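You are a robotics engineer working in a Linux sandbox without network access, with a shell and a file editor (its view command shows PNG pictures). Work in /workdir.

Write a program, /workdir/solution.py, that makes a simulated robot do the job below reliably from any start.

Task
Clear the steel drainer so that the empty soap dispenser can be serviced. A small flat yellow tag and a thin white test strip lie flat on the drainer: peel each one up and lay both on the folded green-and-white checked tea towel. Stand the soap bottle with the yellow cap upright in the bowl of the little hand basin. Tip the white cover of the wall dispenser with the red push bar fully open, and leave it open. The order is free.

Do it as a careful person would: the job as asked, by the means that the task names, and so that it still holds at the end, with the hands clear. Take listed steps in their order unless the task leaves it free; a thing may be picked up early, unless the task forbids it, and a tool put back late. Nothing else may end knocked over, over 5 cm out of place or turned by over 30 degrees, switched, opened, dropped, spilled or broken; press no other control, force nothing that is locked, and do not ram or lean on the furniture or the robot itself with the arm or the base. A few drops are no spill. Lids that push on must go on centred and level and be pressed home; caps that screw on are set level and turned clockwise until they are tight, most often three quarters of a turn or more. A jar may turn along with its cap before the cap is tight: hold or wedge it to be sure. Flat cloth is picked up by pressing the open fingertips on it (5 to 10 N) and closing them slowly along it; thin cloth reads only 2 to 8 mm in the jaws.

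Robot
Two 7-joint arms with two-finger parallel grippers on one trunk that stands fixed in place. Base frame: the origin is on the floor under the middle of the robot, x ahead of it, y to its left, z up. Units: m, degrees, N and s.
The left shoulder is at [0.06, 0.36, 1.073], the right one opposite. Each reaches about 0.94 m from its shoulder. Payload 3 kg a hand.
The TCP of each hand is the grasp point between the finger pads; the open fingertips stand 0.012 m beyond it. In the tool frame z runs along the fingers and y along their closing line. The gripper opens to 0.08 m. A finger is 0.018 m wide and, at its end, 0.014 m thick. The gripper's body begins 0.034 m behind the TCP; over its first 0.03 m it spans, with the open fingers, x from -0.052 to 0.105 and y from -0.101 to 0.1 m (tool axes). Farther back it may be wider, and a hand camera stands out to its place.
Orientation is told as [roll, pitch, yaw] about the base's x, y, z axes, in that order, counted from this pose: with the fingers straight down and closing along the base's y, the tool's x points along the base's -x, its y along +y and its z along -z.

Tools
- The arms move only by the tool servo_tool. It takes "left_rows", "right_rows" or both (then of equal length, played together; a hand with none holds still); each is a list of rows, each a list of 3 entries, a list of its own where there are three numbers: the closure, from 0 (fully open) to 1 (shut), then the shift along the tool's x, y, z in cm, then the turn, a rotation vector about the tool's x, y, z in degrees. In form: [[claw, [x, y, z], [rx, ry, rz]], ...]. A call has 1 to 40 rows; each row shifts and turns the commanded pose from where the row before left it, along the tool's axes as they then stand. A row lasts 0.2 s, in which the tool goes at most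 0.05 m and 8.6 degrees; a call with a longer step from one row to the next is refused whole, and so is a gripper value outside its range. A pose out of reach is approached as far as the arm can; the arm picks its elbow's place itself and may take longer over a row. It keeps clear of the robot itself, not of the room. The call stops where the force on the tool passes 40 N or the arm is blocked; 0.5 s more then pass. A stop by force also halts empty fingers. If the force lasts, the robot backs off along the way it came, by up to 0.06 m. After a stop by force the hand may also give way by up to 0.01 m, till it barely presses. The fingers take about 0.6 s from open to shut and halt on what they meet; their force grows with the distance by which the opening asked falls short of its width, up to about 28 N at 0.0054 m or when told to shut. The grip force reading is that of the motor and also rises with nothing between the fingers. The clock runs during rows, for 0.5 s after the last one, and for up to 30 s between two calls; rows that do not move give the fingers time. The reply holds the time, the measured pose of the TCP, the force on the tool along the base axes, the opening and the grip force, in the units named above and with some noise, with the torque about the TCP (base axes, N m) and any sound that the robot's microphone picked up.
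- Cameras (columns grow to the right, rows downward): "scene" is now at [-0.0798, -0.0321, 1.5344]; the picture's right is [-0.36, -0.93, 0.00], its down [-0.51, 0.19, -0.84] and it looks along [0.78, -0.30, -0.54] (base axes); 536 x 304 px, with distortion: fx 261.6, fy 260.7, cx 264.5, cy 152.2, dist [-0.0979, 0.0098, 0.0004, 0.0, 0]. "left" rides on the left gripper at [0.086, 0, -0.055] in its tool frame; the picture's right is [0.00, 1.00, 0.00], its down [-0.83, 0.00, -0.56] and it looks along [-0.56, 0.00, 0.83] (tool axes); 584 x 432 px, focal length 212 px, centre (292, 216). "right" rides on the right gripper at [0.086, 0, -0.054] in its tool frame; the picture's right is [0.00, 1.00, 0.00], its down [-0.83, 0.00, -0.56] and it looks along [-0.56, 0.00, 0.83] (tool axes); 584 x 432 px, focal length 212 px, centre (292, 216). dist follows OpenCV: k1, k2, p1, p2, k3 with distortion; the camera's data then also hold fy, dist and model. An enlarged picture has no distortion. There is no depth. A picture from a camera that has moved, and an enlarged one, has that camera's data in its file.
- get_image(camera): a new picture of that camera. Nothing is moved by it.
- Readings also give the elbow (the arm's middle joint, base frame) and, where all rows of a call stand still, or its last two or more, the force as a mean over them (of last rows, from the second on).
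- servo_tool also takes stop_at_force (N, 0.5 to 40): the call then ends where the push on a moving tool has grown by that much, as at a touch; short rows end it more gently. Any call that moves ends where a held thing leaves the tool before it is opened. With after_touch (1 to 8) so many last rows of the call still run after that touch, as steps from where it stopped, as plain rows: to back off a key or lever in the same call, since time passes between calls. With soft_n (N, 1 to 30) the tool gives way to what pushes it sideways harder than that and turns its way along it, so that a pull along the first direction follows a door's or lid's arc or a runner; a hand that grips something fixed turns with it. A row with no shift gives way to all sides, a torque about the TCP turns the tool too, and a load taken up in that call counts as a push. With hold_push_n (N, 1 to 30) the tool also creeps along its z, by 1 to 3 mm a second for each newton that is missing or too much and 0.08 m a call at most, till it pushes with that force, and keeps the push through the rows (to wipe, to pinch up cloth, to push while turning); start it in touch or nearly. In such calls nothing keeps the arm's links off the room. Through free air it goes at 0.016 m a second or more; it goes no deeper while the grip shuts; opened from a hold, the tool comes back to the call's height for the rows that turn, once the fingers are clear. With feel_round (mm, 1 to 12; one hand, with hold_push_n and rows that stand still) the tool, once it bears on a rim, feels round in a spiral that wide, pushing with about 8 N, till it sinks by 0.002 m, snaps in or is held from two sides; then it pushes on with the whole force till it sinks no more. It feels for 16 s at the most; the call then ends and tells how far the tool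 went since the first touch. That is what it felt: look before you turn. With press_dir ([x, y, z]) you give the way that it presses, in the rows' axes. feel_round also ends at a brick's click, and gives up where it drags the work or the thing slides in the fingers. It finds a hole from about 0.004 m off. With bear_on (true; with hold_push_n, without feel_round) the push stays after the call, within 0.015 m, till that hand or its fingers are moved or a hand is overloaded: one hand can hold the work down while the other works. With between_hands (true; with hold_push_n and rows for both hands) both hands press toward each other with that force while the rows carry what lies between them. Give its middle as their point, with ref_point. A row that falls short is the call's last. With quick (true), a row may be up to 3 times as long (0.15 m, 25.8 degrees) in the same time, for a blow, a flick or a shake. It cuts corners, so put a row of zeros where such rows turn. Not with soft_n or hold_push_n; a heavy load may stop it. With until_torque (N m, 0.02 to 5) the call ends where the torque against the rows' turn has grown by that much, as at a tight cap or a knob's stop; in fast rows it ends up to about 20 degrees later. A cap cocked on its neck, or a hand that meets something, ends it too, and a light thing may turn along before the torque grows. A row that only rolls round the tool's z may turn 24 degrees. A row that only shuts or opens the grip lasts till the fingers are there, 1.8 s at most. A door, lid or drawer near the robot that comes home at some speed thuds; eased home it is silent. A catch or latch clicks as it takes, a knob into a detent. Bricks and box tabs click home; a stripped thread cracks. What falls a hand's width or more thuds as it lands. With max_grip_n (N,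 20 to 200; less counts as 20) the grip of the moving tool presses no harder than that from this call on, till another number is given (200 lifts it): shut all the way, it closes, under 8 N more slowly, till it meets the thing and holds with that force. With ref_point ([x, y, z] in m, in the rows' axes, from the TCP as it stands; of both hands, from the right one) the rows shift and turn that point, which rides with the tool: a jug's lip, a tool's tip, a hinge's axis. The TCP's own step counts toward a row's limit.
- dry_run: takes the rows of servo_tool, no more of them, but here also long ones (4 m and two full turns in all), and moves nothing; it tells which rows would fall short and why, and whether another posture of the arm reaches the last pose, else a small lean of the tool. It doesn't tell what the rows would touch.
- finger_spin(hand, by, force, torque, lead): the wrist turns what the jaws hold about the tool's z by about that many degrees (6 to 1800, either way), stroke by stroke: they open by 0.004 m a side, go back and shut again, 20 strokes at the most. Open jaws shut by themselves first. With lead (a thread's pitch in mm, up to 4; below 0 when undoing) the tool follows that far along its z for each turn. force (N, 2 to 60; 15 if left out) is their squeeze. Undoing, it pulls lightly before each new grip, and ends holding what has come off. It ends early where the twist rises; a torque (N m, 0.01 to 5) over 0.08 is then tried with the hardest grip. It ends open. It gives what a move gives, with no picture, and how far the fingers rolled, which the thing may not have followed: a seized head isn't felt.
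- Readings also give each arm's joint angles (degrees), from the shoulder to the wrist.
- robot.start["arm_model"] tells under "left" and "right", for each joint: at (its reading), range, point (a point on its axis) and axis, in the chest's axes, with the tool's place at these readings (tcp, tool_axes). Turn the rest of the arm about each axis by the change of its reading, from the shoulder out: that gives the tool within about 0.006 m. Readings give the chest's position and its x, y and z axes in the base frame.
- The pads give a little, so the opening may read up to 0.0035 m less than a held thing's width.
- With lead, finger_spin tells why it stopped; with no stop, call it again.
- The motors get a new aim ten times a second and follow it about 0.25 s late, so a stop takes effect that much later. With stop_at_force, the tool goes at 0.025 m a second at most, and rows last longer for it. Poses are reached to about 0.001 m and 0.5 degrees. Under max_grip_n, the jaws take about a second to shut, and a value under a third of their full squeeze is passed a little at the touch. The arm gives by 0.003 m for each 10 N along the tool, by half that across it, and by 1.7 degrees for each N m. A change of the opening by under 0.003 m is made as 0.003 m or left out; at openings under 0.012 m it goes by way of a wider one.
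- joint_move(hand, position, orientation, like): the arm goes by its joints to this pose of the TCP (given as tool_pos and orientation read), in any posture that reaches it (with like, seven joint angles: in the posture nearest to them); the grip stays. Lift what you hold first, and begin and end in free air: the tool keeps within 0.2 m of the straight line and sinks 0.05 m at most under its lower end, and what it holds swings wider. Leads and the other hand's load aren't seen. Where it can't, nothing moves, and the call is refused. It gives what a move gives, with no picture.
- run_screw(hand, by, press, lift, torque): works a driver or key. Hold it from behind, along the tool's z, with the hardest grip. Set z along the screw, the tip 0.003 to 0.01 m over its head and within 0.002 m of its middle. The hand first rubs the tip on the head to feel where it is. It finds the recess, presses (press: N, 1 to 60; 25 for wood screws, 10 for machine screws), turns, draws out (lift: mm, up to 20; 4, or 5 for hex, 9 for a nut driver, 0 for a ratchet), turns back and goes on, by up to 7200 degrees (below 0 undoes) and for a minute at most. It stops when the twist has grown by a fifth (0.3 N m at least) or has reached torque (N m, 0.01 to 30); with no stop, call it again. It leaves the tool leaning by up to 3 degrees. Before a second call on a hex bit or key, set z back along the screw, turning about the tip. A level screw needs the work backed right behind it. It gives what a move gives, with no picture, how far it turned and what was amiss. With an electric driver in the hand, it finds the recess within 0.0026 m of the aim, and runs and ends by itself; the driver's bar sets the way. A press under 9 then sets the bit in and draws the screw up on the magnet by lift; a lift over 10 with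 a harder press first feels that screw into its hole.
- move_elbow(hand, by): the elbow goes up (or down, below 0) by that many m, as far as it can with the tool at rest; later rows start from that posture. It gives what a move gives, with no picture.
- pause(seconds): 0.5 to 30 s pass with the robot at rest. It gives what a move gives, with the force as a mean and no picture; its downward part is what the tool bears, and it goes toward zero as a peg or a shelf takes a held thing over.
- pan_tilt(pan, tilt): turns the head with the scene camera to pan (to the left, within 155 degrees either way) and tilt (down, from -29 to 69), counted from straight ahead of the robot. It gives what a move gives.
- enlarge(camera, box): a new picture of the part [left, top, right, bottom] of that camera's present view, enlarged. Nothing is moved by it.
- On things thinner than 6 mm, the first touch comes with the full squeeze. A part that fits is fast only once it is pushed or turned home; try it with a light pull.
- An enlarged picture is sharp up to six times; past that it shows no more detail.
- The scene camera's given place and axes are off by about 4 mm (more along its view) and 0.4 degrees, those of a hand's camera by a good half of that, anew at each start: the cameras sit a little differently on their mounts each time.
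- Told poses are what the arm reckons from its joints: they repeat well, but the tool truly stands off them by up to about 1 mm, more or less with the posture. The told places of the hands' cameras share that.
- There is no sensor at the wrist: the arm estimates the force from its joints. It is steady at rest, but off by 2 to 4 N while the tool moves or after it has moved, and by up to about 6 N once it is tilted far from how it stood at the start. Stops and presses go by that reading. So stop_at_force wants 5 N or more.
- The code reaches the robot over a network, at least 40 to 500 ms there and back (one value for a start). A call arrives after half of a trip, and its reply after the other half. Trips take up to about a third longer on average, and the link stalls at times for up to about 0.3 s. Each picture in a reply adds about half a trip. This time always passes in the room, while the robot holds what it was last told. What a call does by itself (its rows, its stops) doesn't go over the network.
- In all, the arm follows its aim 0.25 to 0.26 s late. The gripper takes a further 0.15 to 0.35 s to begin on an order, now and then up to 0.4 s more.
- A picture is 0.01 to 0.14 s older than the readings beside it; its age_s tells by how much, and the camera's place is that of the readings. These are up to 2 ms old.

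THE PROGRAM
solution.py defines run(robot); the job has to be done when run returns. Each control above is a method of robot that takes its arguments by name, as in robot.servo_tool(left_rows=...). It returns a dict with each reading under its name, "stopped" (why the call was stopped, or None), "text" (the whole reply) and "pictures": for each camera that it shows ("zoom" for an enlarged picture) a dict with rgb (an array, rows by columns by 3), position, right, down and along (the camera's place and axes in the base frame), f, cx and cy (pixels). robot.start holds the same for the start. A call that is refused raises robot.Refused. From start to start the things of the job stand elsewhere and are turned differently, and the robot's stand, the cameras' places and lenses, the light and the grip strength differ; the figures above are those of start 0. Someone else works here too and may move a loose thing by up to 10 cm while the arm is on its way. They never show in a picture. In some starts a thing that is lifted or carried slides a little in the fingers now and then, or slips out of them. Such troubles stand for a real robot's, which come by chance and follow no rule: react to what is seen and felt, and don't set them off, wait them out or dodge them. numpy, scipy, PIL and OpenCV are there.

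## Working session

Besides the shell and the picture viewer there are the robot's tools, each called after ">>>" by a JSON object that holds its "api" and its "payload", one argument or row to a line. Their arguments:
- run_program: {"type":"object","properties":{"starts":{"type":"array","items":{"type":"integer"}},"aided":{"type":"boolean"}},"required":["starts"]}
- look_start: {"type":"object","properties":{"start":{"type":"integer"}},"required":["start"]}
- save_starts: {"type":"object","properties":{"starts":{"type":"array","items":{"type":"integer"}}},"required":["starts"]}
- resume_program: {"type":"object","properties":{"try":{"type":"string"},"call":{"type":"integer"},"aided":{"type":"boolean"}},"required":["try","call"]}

Start 0 reads:
t: 0.0
left_tool_pos: [0.5733, 0.3597, 1.3058]
left_orientation: [-0.1, 0.0, 0.0]
left_force: [0.0, 0.0, 0.0]
left_torque: [0.0, 0.0, 0.0]
left_finger_gap: 0.08
left_finger_force: 0.1
left_joint angles: [0.6, -5.7, -0.5, 90.5, 0.0, 95.2, 0.0]
left_elbow: [0.11, 0.36, 1.3959]
right_tool_pos: [0.293, -0.2875, 1.5198]
right_orientation: [0.0, 0.0, 0.0]
right_force: [0.0, 0.0, 0.0]
right_torque: [0.0, 0.0, 0.0]
right_finger_gap: 0.08
right_finger_force: 0.0
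right_joint angles: [5.0, -24.5, 5.6, 68.7, 3.3, 135.6, 12.5]
right_elbow: [0.0031, -0.357, 1.3949]
chest position: [-0.0001, -0.0002, 1.073]
chest axes: [[1.0, 0.0, 0.0], [0.0, 1.0, 0.0], [0.0, 0.0, 1.0]]
head pan, tilt: [-20.8, 32.9]
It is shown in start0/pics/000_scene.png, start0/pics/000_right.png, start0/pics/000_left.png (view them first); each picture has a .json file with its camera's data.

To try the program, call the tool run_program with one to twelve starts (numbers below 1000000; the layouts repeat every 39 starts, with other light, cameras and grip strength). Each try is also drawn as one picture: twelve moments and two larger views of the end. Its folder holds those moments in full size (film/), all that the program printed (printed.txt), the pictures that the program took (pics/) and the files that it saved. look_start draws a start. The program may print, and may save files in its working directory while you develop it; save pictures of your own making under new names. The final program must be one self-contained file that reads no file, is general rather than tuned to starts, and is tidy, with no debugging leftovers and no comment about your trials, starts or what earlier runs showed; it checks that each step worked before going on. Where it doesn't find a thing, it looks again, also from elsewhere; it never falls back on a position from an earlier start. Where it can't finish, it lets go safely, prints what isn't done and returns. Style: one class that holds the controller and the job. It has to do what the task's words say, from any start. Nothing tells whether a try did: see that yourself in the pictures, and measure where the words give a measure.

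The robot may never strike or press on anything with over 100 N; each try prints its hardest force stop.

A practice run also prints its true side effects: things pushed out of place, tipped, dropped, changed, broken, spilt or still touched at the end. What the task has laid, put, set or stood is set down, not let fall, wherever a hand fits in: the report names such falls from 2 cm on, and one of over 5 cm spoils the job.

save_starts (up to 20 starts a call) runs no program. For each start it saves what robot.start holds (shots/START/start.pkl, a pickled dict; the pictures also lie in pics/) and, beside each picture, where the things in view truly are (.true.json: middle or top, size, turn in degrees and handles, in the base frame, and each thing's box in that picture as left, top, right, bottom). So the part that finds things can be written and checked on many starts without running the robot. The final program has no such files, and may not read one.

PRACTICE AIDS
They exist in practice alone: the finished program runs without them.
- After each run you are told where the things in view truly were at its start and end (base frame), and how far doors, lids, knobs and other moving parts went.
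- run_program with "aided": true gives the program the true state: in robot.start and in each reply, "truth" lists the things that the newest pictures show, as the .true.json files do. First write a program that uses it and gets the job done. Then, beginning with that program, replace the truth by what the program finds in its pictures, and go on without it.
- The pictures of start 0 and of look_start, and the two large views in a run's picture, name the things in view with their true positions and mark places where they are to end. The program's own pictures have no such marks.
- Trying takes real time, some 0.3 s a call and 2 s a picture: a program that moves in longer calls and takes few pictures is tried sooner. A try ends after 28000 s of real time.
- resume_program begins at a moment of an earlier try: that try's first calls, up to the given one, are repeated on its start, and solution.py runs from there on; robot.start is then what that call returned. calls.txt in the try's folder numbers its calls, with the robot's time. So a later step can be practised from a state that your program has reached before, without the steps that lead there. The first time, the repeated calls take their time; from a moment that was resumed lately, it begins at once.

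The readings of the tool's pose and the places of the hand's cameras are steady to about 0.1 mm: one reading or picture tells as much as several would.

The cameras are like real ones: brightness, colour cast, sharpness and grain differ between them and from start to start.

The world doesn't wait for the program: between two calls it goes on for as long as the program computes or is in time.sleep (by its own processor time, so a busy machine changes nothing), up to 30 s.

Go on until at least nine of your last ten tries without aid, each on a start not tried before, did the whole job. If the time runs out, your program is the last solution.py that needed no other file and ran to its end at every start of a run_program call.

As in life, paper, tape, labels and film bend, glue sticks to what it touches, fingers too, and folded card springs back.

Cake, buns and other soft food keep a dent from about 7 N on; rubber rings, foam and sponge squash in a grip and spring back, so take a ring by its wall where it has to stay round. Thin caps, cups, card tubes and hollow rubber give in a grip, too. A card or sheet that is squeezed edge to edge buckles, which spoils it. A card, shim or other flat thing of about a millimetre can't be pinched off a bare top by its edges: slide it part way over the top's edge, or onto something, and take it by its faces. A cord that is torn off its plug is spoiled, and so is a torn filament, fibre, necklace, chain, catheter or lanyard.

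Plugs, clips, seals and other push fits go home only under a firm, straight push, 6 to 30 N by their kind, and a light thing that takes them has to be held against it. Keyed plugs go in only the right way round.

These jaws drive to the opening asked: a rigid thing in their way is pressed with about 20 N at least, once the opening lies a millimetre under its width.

```bash
cd /workdir; ls -laR . | head -50; cat start0/pics/*.json; nproc; free -g; python3 -V; python3 -c "import cv2, scipy, numpy; print(cv2.__version__, scipy.__version__, numpy.__version__)"
```

```text
.:
total 16
drwxr-xr-x  4 agent agent 4096 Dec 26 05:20 .
drwxr-xr-x 22 root  root  4096 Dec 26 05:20 ..
drwxr-xr-x  2 agent agent 4096 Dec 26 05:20 pics
drwxr-xr-x  3 agent agent 4096 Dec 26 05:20 start0

./pics:
total 8
drwxr-xr-x 2 agent agent 4096 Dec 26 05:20 .
drwxr-xr-x 4 agent agent 4096 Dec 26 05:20 ..

./start0:
total 12
drwxr-xr-x 3 agent agent 4096 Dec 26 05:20 .
drwxr-xr-x 4 agent agent 4096 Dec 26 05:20 ..
drwxr-xr-x 2 agent agent 4096 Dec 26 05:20 pics

./start0/pics:
total 1104
drwxr-xr-x 2 agent agent   4096 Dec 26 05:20 .
drwxr-xr-x 3 agent agent   4096 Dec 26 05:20 ..
-rw-r--r-- 1 agent agent    194 Jan  1  1970 000_left.json
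-rw-r--r-- 1 agent agent 411538 Jan  1  1970 000_left.png
-rw-r--r-- 1 agent agent    192 Jan  1  1970 000_right.json
-rw-r--r-- 1 agent agent 434817 Jan  1  1970 000_right.png
-rw-r--r-- 1 agent agent    276 Jan  1  1970 000_scene.json
-rw-r--r-- 1 agent agent 254231 Jan  1  1970 000_scene.png
{"position": [0.4875, 0.3601, 1.3605], "right": [-0.001, 1.0, -0.0003], "down": [0.8272, 0.001, 0.5619], "along": [0.5619, 0.0003, -0.8272], "f": 211.6, "cx": 292.0, "cy": 216.0, "age_s": 0.105}{"position": [0.2075, -0.2876, 1.574], "right": [-0.0012, 1.0, 0.0017], "down": [0.8271, 0.0, 0.5621], "along": [0.5621, 0.0021, -0.8271], "f": 211.6, "cx": 292.0, "cy": 216.0, "age_s": 0.097}{"position": [-0.0798, -0.0321, 1.5344], "right": [-0.3557, -0.9346, 0.0], "down": [-0.5079, 0.1933, -0.8395], "along": [0.7846, -0.2986, -0.5434], "f": 261.6, "cx": 264.5, "cy": 152.2, "fy": 260.7, "dist": [-0.0979, 0.0098, 0.0004, 0.0, 0], "model": "radial", "age_s": 0.107}2
               total        used        free      shared  buff/cache   available
Mem:               3           0           3           0           0           3
Swap:              0           0           0
Python 3.13.15
4.12.0 1.16.1 2.3.5
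```

View /workdir/start0/pics/000_scene.png

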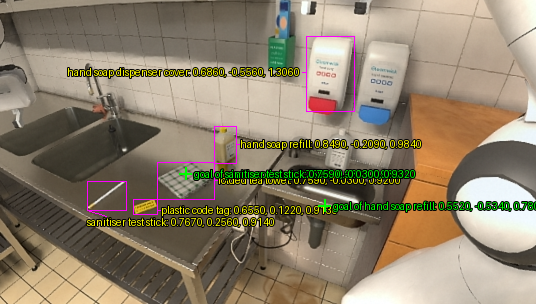

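View /workdir/start0/pics/000_right.png

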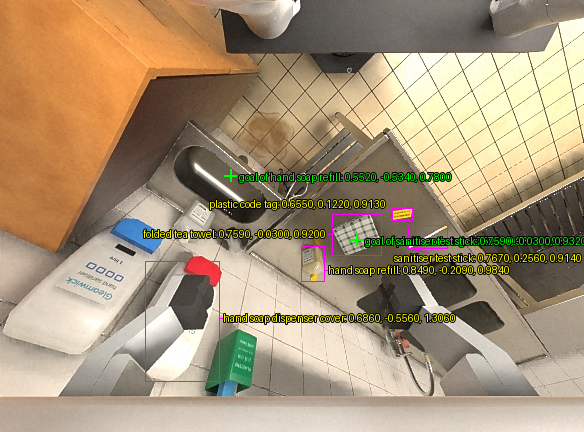

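View /workdir/start0/pics/000_left.png

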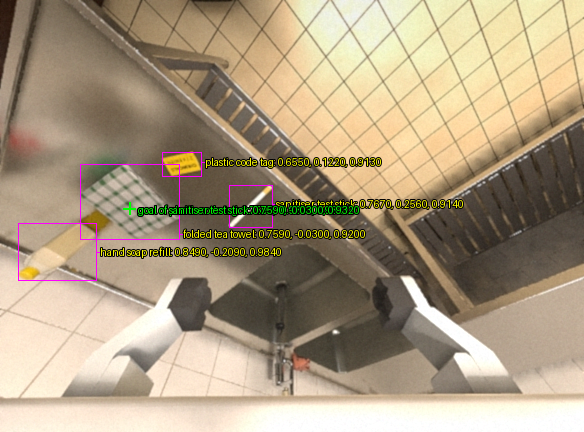

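>>> {"api": "save_starts", "payload": {
  "starts": [0,1,2,3,4,5,6,7,8,9,10,11,12,13,14,15,16,17,18,19]
}}

```text
shots/0: start.pkl, pics/000_scene.true.json, pics/000_right.true.json, pics/000_left.true.json
shots/1: start.pkl, pics/000_scene.true.json, pics/000_right.true.json, pics/000_left.true.json
shots/2: start.pkl, pics/000_scene.true.json, pics/000_right.true.json, pics/000_left.true.json
shots/3: start.pkl, pics/000_scene.true.json, pics/000_right.true.json, pics/000_left.true.json
shots/4: start.pkl, pics/000_scene.true.json, pics/000_right.true.json, pics/000_left.true.json
shots/5: start.pkl, pics/000_scene.true.json, pics/000_right.true.json, pics/000_left.true.json
shots/6: start.pkl, pics/000_scene.true.json, pics/000_right.true.json, pics/000_left.true.json
shots/7: start.pkl, pics/000_scene.true.json, pics/000_right.true.json, pics/000_left.true.json
shots/8: start.pkl, pics/000_scene.true.json, pics/000_right.true.json, pics/000_left.true.json
shots/9: start.pkl, pics/000_scene.true.json, pics/000_right.true.json, pics/000_left.true.json
shots/10: start.pkl, pics/000_scene.true.json, pics/000_right.true.json, pics/000_left.true.json
shots/11: start.pkl, pics/000_scene.true.json, pics/000_right.true.json, pics/000_left.true.json
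shots/12: start.pkl, pics/000_scene.true.json, pics/000_right.true.json, pics/000_left.true.json
shots/13: start.pkl, pics/000_scene.true.json, pics/000_right.true.json, pics/000_left.true.json
shots/14: start.pkl, pics/000_scene.true.json, pics/000_right.true.json, pics/000_left.true.json
shots/15: start.pkl, pics/000_scene.true.json, pics/000_right.true.json, pics/000_left.true.json
shots/16: start.pkl, pics/000_scene.true.json, pics/000_right.true.json, pics/000_left.true.json
shots/17: start.pkl, pics/000_scene.true.json, pics/000_right.true.json, pics/000_left.true.json
shots/18: start.pkl, pics/000_scene.true.json, pics/000_right.true.json, pics/000_left.true.json
shots/19: start.pkl, pics/000_scene.true.json, pics/000_right.true.json, pics/000_left.true.json
```

>>> {"api": "save_starts", "payload": {
  "starts": [20,21,22,23,24,25,26,27,28,29,30,31,32,33,34,35,36,37,38]
}}

```text
shots/20: start.pkl, pics/000_scene.true.json, pics/000_right.true.json, pics/000_left.true.json
shots/21: start.pkl, pics/000_scene.true.json, pics/000_right.true.json, pics/000_left.true.json
shots/22: start.pkl, pics/000_scene.true.json, pics/000_right.true.json, pics/000_left.true.json
shots/23: start.pkl, pics/000_scene.true.json, pics/000_right.true.json, pics/000_left.true.json
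shots/24: start.pkl, pics/000_scene.true.json, pics/000_right.true.json, pics/000_left.true.json
shots/25: start.pkl, pics/000_scene.true.json, pics/000_right.true.json, pics/000_left.true.json
shots/26: start.pkl, pics/000_scene.true.json, pics/000_right.true.json, pics/000_left.true.json
shots/27: start.pkl, pics/000_scene.true.json, pics/000_right.true.json, pics/000_left.true.json
shots/28: start.pkl, pics/000_scene.true.json, pics/000_right.true.json, pics/000_left.true.json
shots/29: start.pkl, pics/000_scene.true.json, pics/000_right.true.json, pics/000_left.true.json
shots/30: start.pkl, pics/000_scene.true.json, pics/000_right.true.json, pics/000_left.true.json
shots/31: start.pkl, pics/000_scene.true.json, pics/000_right.true.json, pics/000_left.true.json
shots/32: start.pkl, pics/000_scene.true.json, pics/000_right.true.json, pics/000_left.true.json
shots/33: start.pkl, pics/000_scene.true.json, pics/000_right.true.json, pics/000_left.true.json
shots/34: start.pkl, pics/000_scene.true.json, pics/000_right.true.json, pics/000_left.true.json
shots/35: start.pkl, pics/000_scene.true.json, pics/000_right.true.json, pics/000_left.true.json
shots/36: start.pkl, pics/000_scene.true.json, pics/000_right.true.json, pics/000_left.true.json
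shots/37: start.pkl, pics/000_scene.true.json, pics/000_right.true.json, pics/000_left.true.json
shots/38: start.pkl, pics/000_scene.true.json, pics/000_right.true.json, pics/000_left.true.json
```

```bash
cd /workdir; ls shots/0 shots/0/pics; cat shots/0/pics/000_scene.true.json; echo; cat shots/0/pics/000_right.true.json; echo; python3 -c "
import pickle
d=pickle.load(open('shots/0/start.pkl','rb'))
for k,v in d.items():
    if k=='pictures':
        for c,p in v.items():
            print(c,{a:(b if a!='rgb' else b.shape) for a,b in p.items()})
    else: print(k,':',v)
"
```

```text
shots/0:
pics
start.pkl

shots/0/pics:
000_left.json
000_left.png
000_left.true.json
000_right.json
000_right.png
000_right.true.json
000_scene.json
000_scene.png
000_scene.true.json
{"time_s": 0.0, "things": [{"name": "plastic code tag", "centre": [0.655, 0.122, 0.913], "size": [0.07, 0.04, 0.002], "yaw": -78.0, "tilt": 0, "foot_top_z": [0.912, 0.914], "box": [133, 199, 157, 214]}, {"name": "folded tea towel", "centre": [0.759, -0.03, 0.92], "size": [0.158, 0.164, 0.017], "yaw": -62.0, "tilt": 0, "foot_top_z": [0.911, 0.929], "box": [157, 162, 214, 199]}, {"name": "sanitiser test stick", "centre": [0.767, 0.256, 0.914], "size": [0.16, 0.01, 0.004], "yaw": 136.0, "tilt": 0, "foot_top_z": [0.912, 0.916], "box": [87, 181, 126, 210]}, {"name": "hand soap refill", "centre": [0.849, -0.209, 0.984], "size": [0.081, 0.055, 0.144], "yaw": -58.0, "tilt": 0, "foot_top_z": [0.912, 1.056], "box": [214, 126, 236, 163]}, {"name": "hand basin", "top": [0.552, -0.534, 0.78], "size": [0.24, 0.1], "yaw": -135.0}, {"name": "hand soap dispenser cover", "centre": [0.686, -0.556, 1.306], "handles": [[0.642, -0.602, 1.21]], "moves": "turns", "axis": [0.71, 0.71, 0.0], "pivot": [0.728, -0.598, 1.398], "now": 0.0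, "shut_open": [0.0, 85.0], "box": [306, 36, 354, 111]}]}
{"time_s": 0.0, "things": [{"name": "plastic code tag", "centre": [0.655, 0.122, 0.913], "size": [0.07, 0.04, 0.002], "yaw": -78.0, "tilt": 0, "foot_top_z": [0.912, 0.914], "box": [392, 208, 412, 220]}, {"name": "folded tea towel", "centre": [0.759, -0.03, 0.92], "size": [0.158, 0.164, 0.017], "yaw": -62.0, "tilt": 0, "foot_top_z": [0.911, 0.929], "box": [332, 214, 381, 255]}, {"name": "sanitiser test stick", "centre": [0.767, 0.256, 0.914], "size": [0.16, 0.01, 0.004], "yaw": 136.0, "tilt": 0, "foot_top_z": [0.912, 0.916], "box": [408, 225, 447, 248]}, {"name": "hand soap refill", "centre": [0.849, -0.209, 0.984], "size": [0.081, 0.055, 0.144], "yaw": -58.0, "tilt": 0, "foot_top_z": [0.912, 1.056], "box": [301, 246, 324, 281]}, {"name": "hand basin", "top": [0.552, -0.534, 0.78], "size": [0.24, 0.1], "yaw": -135.0}, {"name": "hand soap dispenser cover", "centre": [0.686, -0.556, 1.306], "handles": [[0.642, -0.602, 1.21]], "moves": "turns", "axis": [0.71, 0.71, 0.0], "pivot": [0.728, -0.598, 1.398], "now": 0.0, "shut_open": [0.0, 85.0], "box": [145, 261, 219, 381]}]}
stopped : None
text : t: 0.0
left_tool_pos: [0.5733, 0.3597, 1.3058]
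left_orientation: [-0.1, 0.0, 0.0]
left_force: [0.0, 0.0, 0.0]
left_torque: [0.0, 0.0, 0.0]
left_finger_gap: 0.08
left_finger_force: 0.1
left_joint angles: [0.6, -5.7, -0.5, 90.5, 0.0, 95.2, 0.0]
left_elbow: [0.11, 0.36, 1.3959]
right_tool_pos: [0.293, -0.2875, 1.5198]
right_orientation: [0.0, 0.0, 0.0]
right_force: [0.0, 0.0, 0.0]
right_torque: [0.0, 0.0, 0.0]
right_finger_gap: 0.08
right_finger_force: 0.0
right_joint angles: [5.0, -24.5, 5.6, 68.7, 3.3, 135.6, 12.5]
right_elbow: [0.0031, -0.357, 1.3949]
chest position: [-0.0001, -0.0002, 1.073]
chest axes: [[1.0, 0.0, 0.0], [0.0, 1.0, 0.0], [0.0, 0.0, 1.0]]
head pan, tilt: [-20.8, 32.9]
t : 0.0
left_tool_pos : [0.5733, 0.3597, 1.3058]
left_orientation : [-0.1, 0.0, 0.0]
left_force : [0.0, 0.0, 0.0]
left_torque : [0.0, 0.0, 0.0]
left_finger_gap : 0.08
left_finger_force : 0.1
left_joint angles : [0.6, -5.7, -0.5, 90.5, 0.0, 95.2, 0.0]
left_elbow : [0.11, 0.36, 1.3959]
right_tool_pos : [0.293, -0.2875, 1.5198]
right_orientation : [0.0, 0.0, 0.0]
right_force : [0.0, 0.0, 0.0]
right_torque : [0.0, 0.0, 0.0]
right_finger_gap : 0.08
right_finger_force : 0.0
right_joint angles : [5.0, -24.5, 5.6, 68.7, 3.3, 135.6, 12.5]
right_elbow : [0.0031, -0.357, 1.3949]
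chest position : [-0.0001, -0.0002, 1.073]
chest axes : [[1.0, 0.0, 0.0], [0.0, 1.0, 0.0], [0.0, 0.0, 1.0]]
head pan, tilt : [-20.8, 32.9]
scene {'position': array([-0.0798, -0.0321,  1.5344]), 'right': array([-0.3557, -0.9346,  0.    ]), 'down': array([-0.5079,  0.1933, -0.8395]), 'along': array([ 0.7846, -0.2986, -0.5434]), 'f': 261.6, 'cx': 264.5, 'cy': 152.2, 'fy': 260.7, 'dist': array([-0.0979,  0.0098,  0.0004,  0.    ,  0.    ]), 'model': 'radial', 'age_s': 0.107, 'rgb': (304, 536, 3)}
right {'position': array([ 0.2075, -0.2876,  1.574 ]), 'right': array([-0.0012,  1.    ,  0.0017]), 'down': array([0.8271, 0.    , 0.5621]), 'along': array([ 0.5621,  0.0021, -0.8271]), 'f': 211.6, 'cx': 292.0, 'cy': 216.0, 'age_s': 0.097, 'rgb': (432, 584, 3)}
left {'position': array([0.4875, 0.3601, 1.3605]), 'right': array([-1.e-03,  1.e+00, -3.e-04]), 'down': array([0.8272, 0.001 , 0.5619]), 'along': array([ 5.619e-01,  3.000e-04, -8.272e-01]), 'f': 211.6, 'cx': 292.0, 'cy': 216.0, 'age_s': 0.105, 'rgb': (432, 584, 3)}
arm_model : {'left': {'at': [0.57, -5.75, -0.54, 90.52, 0.04, 95.22, 0.04], 'range': [[-164.0, 164.0], [-99.0, 99.0], [-164.0, 164.0], [6.0, 174.0], [-164.0, 164.0], [-33.0, 179.0], [-209.0, 119.0]], 'point': [[0.06, 0.36, 0.0], [0.06, 0.36, 0.0], [0.0283, 0.3603, 0.3144], [0.1104, 0.3603, 0.3227], [0.4853, 0.3602, 0.4398], [0.4853, 0.3602, 0.4398], [0.5733, 0.36, 0.3328]], 'axis': [[0.0, 0.0, -1.0], [0.0099, 1.0, 0.0], [0.1002, -0.001, -0.995], [0.0005, 1.0, -0.0009], [-0.9958, 0.0004, -0.0911], [0.0006, 1.0, -0.0017], [-0.0001, 0.0017, 1.0]], 'slides': [False, False, False, False, False, False, False], 'tcp': [0.5733, 0.3598, 0.2328], 'tool_axes': [[-1.0, -0.0001, -0.0001], [-0.0001, 1.0, -0.0017], [0.0001, -0.0017, -1.0]]}, 'right': {'at': [5.0, -24.5, 5.65, 68.75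, 3.34, 135.57, 12.51], 'range': [[-164.0, 164.0], [-99.0, 99.0], [-164.0, 164.0], [6.0, 174.0], [-164.0, 164.0], [-33.0, 179.0], [-209.0, 119.0]], 'point': [[0.06, -0.36, 0.0], [0.06, -0.36, 0.0], [-0.0706, -0.3714, 0.2875], [0.0032, -0.3568, 0.3216], [0.2069, -0.3066, 0.6536], [0.2069, -0.3066, 0.6536], [0.2929, -0.2875, 0.5466]], 'axis': [[0.0, 0.0, 1.0], [-0.0872, 0.9962, 0.0], [-0.4132, -0.0362, 0.9099], [-0.1759, 0.9836, -0.0408], [0.683, 0.1518, 0.7145], [-0.2169, 0.9762, -0.0001], [0.0006, 0.0, -1.0]], 'slides': [False, False, False, False, False, False, False], 'tcp': [0.293, -0.2875, 0.4466], 'tool_axes': [[-1.0, -0.0003, -0.0006], [-0.0003, 1.0, 0.0], [0.0006, 0.0, -1.0]]}}
```

```bash
cd /workdir; python3 -c "
import json,pickle
for s in range(39):
    th={}
    seen={}
    for c in ['scene','right','left']:
        for t in json.load(open(f'shots/{s}/pics/000_{c}.true.json'))['things']:
            th[t['name']]=t
            seen.setdefault(t['name'],'')
            seen[t['name']]+=c[0]
    d=pickle.load(open(f'shots/{s}/start.pkl','rb'))
    print('==',s,d['left_tool_pos'],d['right_tool_pos'],d['head pan, tilt'],d['chest position'], d['pictures']['scene']['rgb'].shape, d['pictures']['left']['rgb'].shape)
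    for n,t in th.items():
        if 'cover' in n: print('   cover',seen[n],t['centre'],t['handles'],t['axis'],t['pivot'],t['shut_open'])
        else: print('  ',n[-12:],seen[n],t.get('centre',t.get('top')),t['size'],t['yaw'])
"
```

```text
== 0 [0.5733, 0.3597, 1.3058] [0.293, -0.2875, 1.5198] [-20.8, 32.9] [-0.0001, -0.0002, 1.073] (304, 536, 3) (432, 584, 3)
   tic code tag srl [0.655, 0.122, 0.913] [0.07, 0.04, 0.002] -78.0
   ed tea towel srl [0.759, -0.03, 0.92] [0.158, 0.164, 0.017] -62.0
   r test stick srl [0.767, 0.256, 0.914] [0.16, 0.01, 0.004] 136.0
    soap refill srl [0.849, -0.209, 0.984] [0.081, 0.055, 0.144] -58.0
   hand basin srl [0.552, -0.534, 0.78] [0.24, 0.1] -135.0
   cover srl [0.686, -0.556, 1.306] [[0.642, -0.602, 1.21]] [0.71, 0.71, 0.0] [0.728, -0.598, 1.398] [0.0, 85.0]
== 1 [0.5728, 0.3603, 1.306] [0.2775, -0.3026, 1.5194] [-31.9, 38.6] [0.0, -0.0001, 1.073] (304, 536, 3) (432, 584, 3)
   tic code tag srl [0.267, -0.176, 0.913] [0.07, 0.04, 0.002] 114.0
   ed tea towel srl [0.795, -0.239, 0.92] [0.158, 0.164, 0.017] 158.0
   r test stick srl [0.528, 0.049, 0.914] [0.16, 0.01, 0.004] 100.0
    soap refill srl [0.354, -0.344, 0.984] [0.081, 0.055, 0.144] -49.0
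   hand basin srl [0.34, -0.746, 0.78] [0.24, 0.1] -135.0
   cover srl [0.474, -0.768, 1.306] [[0.43, -0.815, 1.21]] [0.71, 0.71, 0.0] [0.515, -0.81, 1.398] [0.0, 85.0]
== 2 [0.0664, 0.6677, 1.5191] [0.5732, -0.3602, 1.307] [46.7, 31.3] [0.0001, -0.0001, 1.073] (304, 536, 3) (432, 584, 3)
   tic code tag srl [0.146, 0.683, 0.913] [0.07, 0.04, 0.002] -124.0
   ed tea towel srl [0.265, 1.067, 0.92] [0.158, 0.164, 0.017] -92.0
   r test stick srl [0.124, 0.783, 0.914] [0.16, 0.01, 0.004] -136.0
    soap refill srl [0.276, 0.754, 0.984] [0.081, 0.055, 0.144] 32.0
   hand basin srl [0.675, 0.623, 0.78] [0.24, 0.1] -45.0
   cover srl [0.698, 0.757, 1.306] [[0.744, 0.713, 1.21]] [-0.71, 0.71, 0.0] [0.739, 0.798, 1.398] [0.0, 85.0]Traceback (most recent call last):
  File "<string>", line 15, in <module>
    else: print('  ',n[-12:],seen[n],t.get('centre',t.get('top')),t['size'],t['yaw'])
                                                                  ~^^^^^^^^
KeyError: 'size'
```

```bash
cd /workdir; python3 -c "
import json,pickle,numpy as np
for s in range(39):
    th={}
    seen={}
    for c in ['scene','right','left']:
        for t in json.load(open(f'shots/{s}/pics/000_{c}.true.json'))['things']:
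            th[t['name']]=t
            seen.setdefault(t['name'],'')
            seen[t['name']]+=c[0]
    d=pickle.load(open(f'shots/{s}/start.pkl','rb'))
    o=f\"{s} L{d['left_tool_pos'][:2]}{d['left_tool_pos'][2]:.1f} R{d['right_tool_pos'][:2]}{d['right_tool_pos'][2]:.1f} h{d['head pan, tilt']} cz{d['chest position'][2]}\"
    print(o)
    o=''
    for n,t in th.items():
        if n=='hand soap dispenser cover': o+=f\" cover:{seen[n]}{t['pivot']}{t['axis'][:2]}\"
        elif 'size' in t: o+=f\" {n.split()[-1]}:{seen[n]}{t.get('centre',t.get('top'))[:2]}{t['yaw']:.0f}\"
        else: o+=' OTHER:'+n
    print('   ',o)
"
```

```text
0 L[0.5733, 0.3597]1.3 R[0.293, -0.2875]1.5 h[-20.8, 32.9] cz1.073
     tag:srl[0.655, 0.122]-78 towel:srl[0.759, -0.03]-62 stick:srl[0.767, 0.256]136 refill:srl[0.849, -0.209]-58 basin:srl[0.552, -0.534]-135 cover:srl[0.728, -0.598, 1.398][0.71, 0.71]
1 L[0.5728, 0.3603]1.3 R[0.2775, -0.3026]1.5 h[-31.9, 38.6] cz1.073
     tag:srl[0.267, -0.176]114 towel:srl[0.795, -0.239]158 stick:srl[0.528, 0.049]100 refill:srl[0.354, -0.344]-49 basin:srl[0.34, -0.746]-135 cover:srl[0.515, -0.81, 1.398][0.71, 0.71]
2 L[0.0664, 0.6677]1.5 R[0.5732, -0.3602]1.3 h[46.7, 31.3] cz1.073
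     tag:srl[0.146, 0.683]-124 towel:srl[0.265, 1.067]-92 stick:srl[0.124, 0.783]-136 refill:srl[0.276, 0.754]32 basin:srl[0.675, 0.623]-45 cover:srl[0.739, 0.798, 1.398][-0.71, 0.71] OTHER:right door of the right wall cupboard
3 L[0.5734, 0.3593]1.3 R[0.2722, -0.3074]1.5 h[-25.2, 30.0] cz1.0729
     tag:srl[0.672, -0.284]-133 towel:srl[0.851, 0.052]-86 stick:srl[0.701, -0.007]-51 refill:srl[0.753, -0.218]-106 basin:srl[0.482, -0.675]-135 cover:srl[0.657, -0.739, 1.398][0.71, 0.71]
4 L[0.5736, 0.3607]1.3 R[0.1871, -0.2784]1.5 h[-26.3, 26.9] cz1.073
     tag:srl[0.554, 0.11]29 towel:srl[0.851, -0.212]-102 stick:srl[0.509, -0.082]32 refill:srl[0.656, -0.249]-18 basin:srl[0.482, -0.604]-135 cover:srl[0.657, -0.668, 1.398][0.71, 0.71]
5 L[0.5732, 0.3604]1.3 R[0.267, -0.3126]1.5 h[-32.7, 23.1] cz1.0729
     tag:srl[0.547, -0.231]87 towel:srl[0.965, -0.247]-9 stick:srl[0.775, 0.004]-134 refill:srl[0.806, -0.489]44 cover:srl[0.798, -0.81, 1.398][0.71, 0.71]
6 L[0.3265, 0.0803]1.5 R[0.2718, -0.1978]1.5 h[-19.8, 28.6] cz1.0731
     tag:srl[0.788, -0.054]90 towel:srl[0.881, 0.327]86 stick:srl[0.626, 0.18]42 refill:srl[0.683, 0.034]34 basin:srl[0.623, -0.463]-135 cover:srl[0.798, -0.527, 1.398][0.71, 0.71]
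7 L[0.3092, 0.1306]1.5 R[0.3021, -0.1463]1.5 h[-8.1, 34.7] cz1.0731
     tag:srl[0.604, 0.078]51 towel:srl[0.748, 0.235]-62 stick:srl[0.366, 0.135]179 refill:srl[0.516, 0.27]149 basin:srl[0.768, -0.287]-90 cover:srl[0.937, -0.208, 1.398][0.0, 1.0]
8 L[0.5733, 0.3602]1.3 R[0.2488, -0.3276]1.5 h[-27.1, 31.9] cz1.073
     tag:srl[0.489, -0.092]-79 towel:srl[0.703, -0.24]-124 stick:srl[0.467, 0.049]-147 refill:srl[0.529, -0.291]-138 basin:srl[0.411, -0.605]-135 cover:srl[0.586, -0.668, 1.398][0.71, 0.71]
9 L[0.2599, 0.318]1.5 R[0.5726, -0.3602]1.3 h[26.8, 34.4] cz1.0732
     tag:srl[0.533, 0.31]153 towel:srl[0.629, 0.779]-139 stick:srl[0.397, 0.373]116 refill:srl[0.534, 0.578]22 cover:srl[0.937, 0.092, 1.398][0.0, 1.0] OTHER:upper linen drawer OTHER:hand sanitiser push bar OTHER:hand sanitiser dispenser cover
10 L[0.3257, 0.0845]1.5 R[0.2894, -0.1705]1.5 h[3.9, 37.7] cz1.0728
     tag:srl[0.321, -0.002]-65 towel:srl[0.514, 0.377]124 stick:srl[0.402, 0.056]-108 refill:srl[0.649, 0.022]-7 basin:srl[0.768, -0.387]-90 cover:srl[0.937, -0.308, 1.398][0.0, 1.0]
11 L[0.2669, 0.2037]1.5 R[0.5729, -0.3591]1.3 h[19.7, 37.3] cz1.073
     tag:srl[0.38, 0.277]140 towel:srl[0.324, 0.531]122 stick:srl[0.269, 0.34]-57 refill:srl[0.614, 0.287]8 basin:srl[0.718, -0.137]-90 cover:srl[0.887, -0.058, 1.398][0.0, 1.0] OTHER:hand sanitiser push bar OTHER:hand sanitiser dispenser cover OTHER:hand soap push bar OTHER:upper linen drawer
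12 L[0.3062, 0.1393]1.5 R[0.312, -0.1259]1.5 h[7.9, 29.0] cz1.073
     tag:srl[0.66, 0.079]-9 towel:srl[0.514, 0.538]-33 stick:srl[0.447, 0.277]109 refill:srl[0.592, 0.203]29 cover:srl[0.987, -0.158, 1.398][0.0, 1.0]
13 L[0.3099, 0.1273]1.5 R[0.2927, -0.1662]1.5 h[1.4, 37.7] cz1.0731
     tag:srl[0.359, 0.038]55 towel:srl[0.672, 0.322]-2 stick:srl[0.346, 0.31]179 refill:srl[0.607, 0.134]35 cover:srl[0.937, -0.208, 1.398][0.0, 1.0]
14 L[0.5733, 0.3601]1.3 R[0.2672, -0.2037]1.5 h[-18.2, 34.5] cz1.073
     tag:srl[0.836, 0.014]142 towel:srl[0.893, 0.27]60 stick:srl[0.709, 0.021]98 refill:srl[0.89, -0.155]149 basin:srl[0.623, -0.463]-135 cover:srl[0.798, -0.527, 1.398][0.71, 0.71]
15 L[0.573, 0.3605]1.3 R[0.2793, -0.3013]1.5 h[-23.5, 38.8] cz1.073
     tag:srl[0.409, -0.245]-57 towel:srl[0.817, -0.12]167 stick:srl[0.359, -0.144]90 refill:srl[0.494, -0.033]78 basin:srl[0.411, -0.675]-135 cover:srl[0.586, -0.739, 1.398][0.71, 0.71]
16 L[0.573, 0.3603]1.3 R[0.2667, -0.3122]1.5 h[-24.4, 32.0] cz1.0729
     tag:srl[0.338, -0.089]145 towel:srl[0.768, -0.093]-157 stick:srl[0.52, 0.143]-137 refill:srl[0.562, -0.032]-94 basin:srl[0.411, -0.605]-135 cover:srl[0.586, -0.668, 1.398][0.71, 0.71]
17 L[0.0665, 0.6678]1.5 R[0.5727, -0.36]1.3 h[41.6, 24.1] cz1.0732
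     tag:srl[0.057, 0.775]-6 towel:srl[0.259, 1.055]91 stick:srl[0.11, 0.627]151 refill:srl[0.306, 0.759]-127 basin:srl[0.746, 0.623]-45 cover:srl[0.81, 0.798, 1.398][-0.71, 0.71] OTHER:right door of the right wall cupboard
18 L[0.2808, 0.2995]1.5 R[0.573, -0.3602]1.3 h[19.2, 33.3] cz1.073
     tag:srl[0.452, 0.53]-2 towel:srl[0.621, 0.807]173 stick:srl[0.303, 0.531]-56 refill:srl[0.68, 0.424]72 basin:srl[0.718, 0.063]-90 cover:srl[0.887, 0.142, 1.398][0.0, 1.0] OTHER:upper linen drawer OTHER:hand sanitiser push bar OTHER:hand sanitiser dispenser cover
19 L[0.5732, 0.3599]1.3 R[0.2631, -0.315]1.5 h[-14.3, 33.6] cz1.073
     tag:srl[0.399, -0.055]133 towel:srl[0.689, -0.272]-103 stick:srl[0.553, 0.191]-161 refill:srl[0.51, 0.004]-120 basin:srl[0.411, -0.605]-135 cover:srl[0.586, -0.668, 1.398][0.71, 0.71]
20 L[0.3175, 0.1099]1.5 R[0.3143, -0.1185]1.5 h[-2.9, 36.3] cz1.0731
     tag:srl[0.379, 0.035]-30 towel:srl[0.775, 0.351]12 stick:srl[0.369, 0.313]-110 refill:srl[0.586, 0.202]23 basin:srl[0.768, -0.287]-90 cover:srl[0.937, -0.208, 1.398][0.0, 1.0] OTHER:right door of the right wall cupboard
21 L[0.4522, 0.3598]1.3 R[0.267, -0.2036]1.5 h[1.8, 31.1] cz1.073
     tag:srl[0.324, 0.103]108 towel:srl[0.493, 0.263]-171 stick:srl[0.422, -0.009]155 refill:srl[0.754, -0.06]-40 cover:srl[0.937, -0.408, 1.398][0.0, 1.0]
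22 L[0.2861, 0.1776]1.5 R[0.3252, -0.083]1.5 h[4.1, 34.6] cz1.073
     tag:srl[0.316, 0.185]-142 towel:srl[0.763, 0.487]108 stick:srl[0.335, 0.304]-38 refill:srl[0.48, 0.159]-68 cover:srl[0.937, -0.108, 1.398][0.0, 1.0]
23 L[0.2577, 0.2153]1.5 R[0.3233, -0.0915]1.5 h[9.9, 33.6] cz1.0733
     tag:srl[0.464, 0.268]-173 towel:srl[0.76, 0.596]9 stick:srl[0.547, 0.307]-98 refill:srl[0.619, 0.203]-2 basin:srl[0.768, -0.087]-90 cover:srl[0.937, -0.008, 1.398][0.0, 1.0]
24 L[0.3272, 0.0749]1.5 R[0.2811, -0.1841]1.5 h[6.2, 34.1] cz1.0732
     tag:srl[0.347, -0.052]38 towel:srl[0.764, 0.257]-35 stick:srl[0.322, 0.272]-96 refill:srl[0.605, -0.043]-60 basin:srl[0.768, -0.387]-90 cover:srl[0.937, -0.308, 1.398][0.0, 1.0]
25 L[0.452, 0.3604]1.3 R[0.2657, -0.3131]1.5 h[-7.5, 34.5] cz1.0731
     tag:srl[0.547, -0.19]-45 towel:srl[0.701, 0.194]-155 stick:srl[0.399, -0.192]164 refill:srl[0.501, -0.04]163 cover:srl[0.937, -0.408, 1.398][0.0, 1.0]
26 L[0.2971, 0.156]1.5 R[0.3113, -0.1261]1.5 h[12.8, 29.9] cz1.073
     tag:srl[0.484, 0.094]70 towel:srl[0.796, 0.39]133 stick:srl[0.449, 0.489]87 refill:srl[0.767, 0.161]-131 cover:srl[0.987, -0.158, 1.398][0.0, 1.0]
27 L[0.5731, 0.3602]1.3 R[0.2785, -0.3014]1.5 h[-24.1, 30.2] cz1.073
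     tag:srl[0.435, -0.057]-158 towel:srl[0.766, 0.063]-147 stick:srl[0.539, 0.021]-161 refill:srl[0.81, -0.339]-36 basin:srl[0.552, -0.605]-135 cover:srl[0.728, -0.668, 1.398][0.71, 0.71]
28 L[0.2654, 0.2062]1.5 R[0.5731, -0.3601]1.3 h[19.7, 30.2] cz1.0729
     tag:srl[0.449, 0.284]44 towel:srl[0.618, 0.673]-145 stick:srl[0.335, 0.43]109 refill:srl[0.455, 0.428]79 cover:srl[0.937, -0.008, 1.398][0.0, 1.0] OTHER:hand sanitiser push bar OTHER:hand sanitiser dispenser cover OTHER:upper linen drawer
29 L[0.2573, 0.2161]1.5 R[0.5733, -0.3603]1.3 h[13.8, 34.0] cz1.073
     tag:srl[0.394, 0.361]-153 towel:srl[0.626, 0.715]44 stick:srl[0.365, 0.669]102 refill:srl[0.604, 0.363]95 cover:srl[0.887, 0.042, 1.398][0.0, 1.0] OTHER:hand sanitiser push bar OTHER:hand sanitiser dispenser cover OTHER:upper linen drawer
30 L[0.573, 0.3609]1.3 R[0.2502, -0.3257]1.5 h[-32.6, 34.6] cz1.073
     tag:srl[0.432, -0.019]67 towel:srl[0.751, -0.257]-32 stick:srl[0.578, 0.014]-168 refill:srl[0.451, -0.338]-16 basin:srl[0.34, -0.746]-135 cover:srl[0.515, -0.81, 1.398][0.71, 0.71]
31 L[0.5729, 0.3595]1.3 R[0.241, -0.3329]1.5 h[-14.1, 29.9] cz1.0729
     tag:srl[0.564, 0.067]-127 towel:srl[0.798, -0.019]71 stick:srl[0.638, 0.066]36 refill:srl[0.699, -0.277]109 basin:srl[0.552, -0.605]-135 cover:srl[0.728, -0.668, 1.398][0.71, 0.71]
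32 L[0.5734, 0.3598]1.3 R[0.2605, -0.3175]1.5 h[-33.7, 36.9] cz1.073
     tag:srl[0.343, -0.098]-28 towel:srl[0.771, -0.226]25 stick:srl[0.479, -0.051]173 refill:srl[0.421, -0.334]-114 basin:srl[0.34, -0.746]-135 cover:srl[0.515, -0.81, 1.398][0.71, 0.71]
33 L[0.5735, 0.3598]1.3 R[0.263, -0.3154]1.5 h[-18.2, 35.6] cz1.0729
     tag:srl[0.559, 0.017]69 towel:srl[0.677, 0.204]-64 stick:srl[0.363, -0.069]66 refill:srl[0.671, -0.347]-90 basin:srl[0.411, -0.605]-135 cover:srl[0.586, -0.668, 1.398][0.71, 0.71]
34 L[0.2708, 0.1995]1.5 R[0.3197, -0.1044]1.5 h[8.0, 32.3] cz1.073
     tag:srl[0.355, 0.177]166 towel:srl[0.673, 0.638]-134 stick:srl[0.345, 0.331]136 refill:srl[0.495, 0.215]80 basin:srl[0.718, -0.137]-90 cover:srl[0.887, -0.058, 1.398][0.0, 1.0]
35 L[0.5725, 0.3598]1.3 R[0.2773, -0.3026]1.5 h[-20.4, 35.3] cz1.0729
     tag:srl[0.366, -0.064]4 towel:srl[0.846, -0.214]-57 stick:srl[0.619, 0.109]37 refill:srl[0.621, -0.123]33 basin:srl[0.482, -0.605]-135 cover:srl[0.657, -0.668, 1.398][0.71, 0.71]
36 L[0.2816, 0.1823]1.5 R[0.3276, -0.073]1.5 h[11.2, 27.0] cz1.0729
     tag:srl[0.6, 0.313]-21 towel:srl[0.662, 0.48]-50 stick:srl[0.389, 0.479]-77 refill:srl[0.591, 0.216]123 basin:srl[0.768, -0.087]-90 cover:srl[0.937, -0.008, 1.398][0.0, 1.0]
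37 L[0.5732, 0.3598]1.3 R[0.2375, -0.3348]1.5 h[-22.3, 28.3] cz1.0729
     tag:srl[0.473, -0.227]-43 towel:srl[0.957, -0.172]-64 stick:srl[0.67, 0.047]-145 refill:srl[0.652, -0.225]108 basin:srl[0.482, -0.675]-135 cover:srl[0.657, -0.739, 1.398][0.71, 0.71]
38 L[0.573, 0.36]1.3 R[0.2534, -0.323]1.5 h[-41.5, 35.3] cz1.0729
     tag:srl[0.51, -0.34]-82 towel:srl[0.831, -0.148]16 stick:srl[0.345, -0.115]-128 refill:srl[0.401, -0.269]159 basin:srl[0.34, -0.746]-135 cover:srl[0.515, -0.81, 1.398][0.71, 0.71]
```

```bash
cd /workdir; mkdir -p dev view; cat > dev/mont.py <<'E'
import pickle,sys,cv2,numpy as np
cam=sys.argv[1]; starts=[int(a) for a in sys.argv[3:]]
ims=[]
for s in starts:
    d=pickle.load(open(f'shots/{s}/start.pkl','rb'))
    im=d['pictures'][cam]['rgb'][:,:,::-1].copy()
    cv2.putText(im,str(s),(5,20),0,0.7,(0,0,255),2)
    ims.append(im)
n=3
while len(ims)%n: ims.append(ims[0]*0)
cv2.imwrite(sys.argv[2],np.vstack([np.hstack(ims[i:i+n]) for i in range(0,len(ims),n)]))
E
python3 dev/mont.py scene view/m1.png 0 1 2 3 5 6 7 9 10 11 12 17
```

```text
(no output)
```

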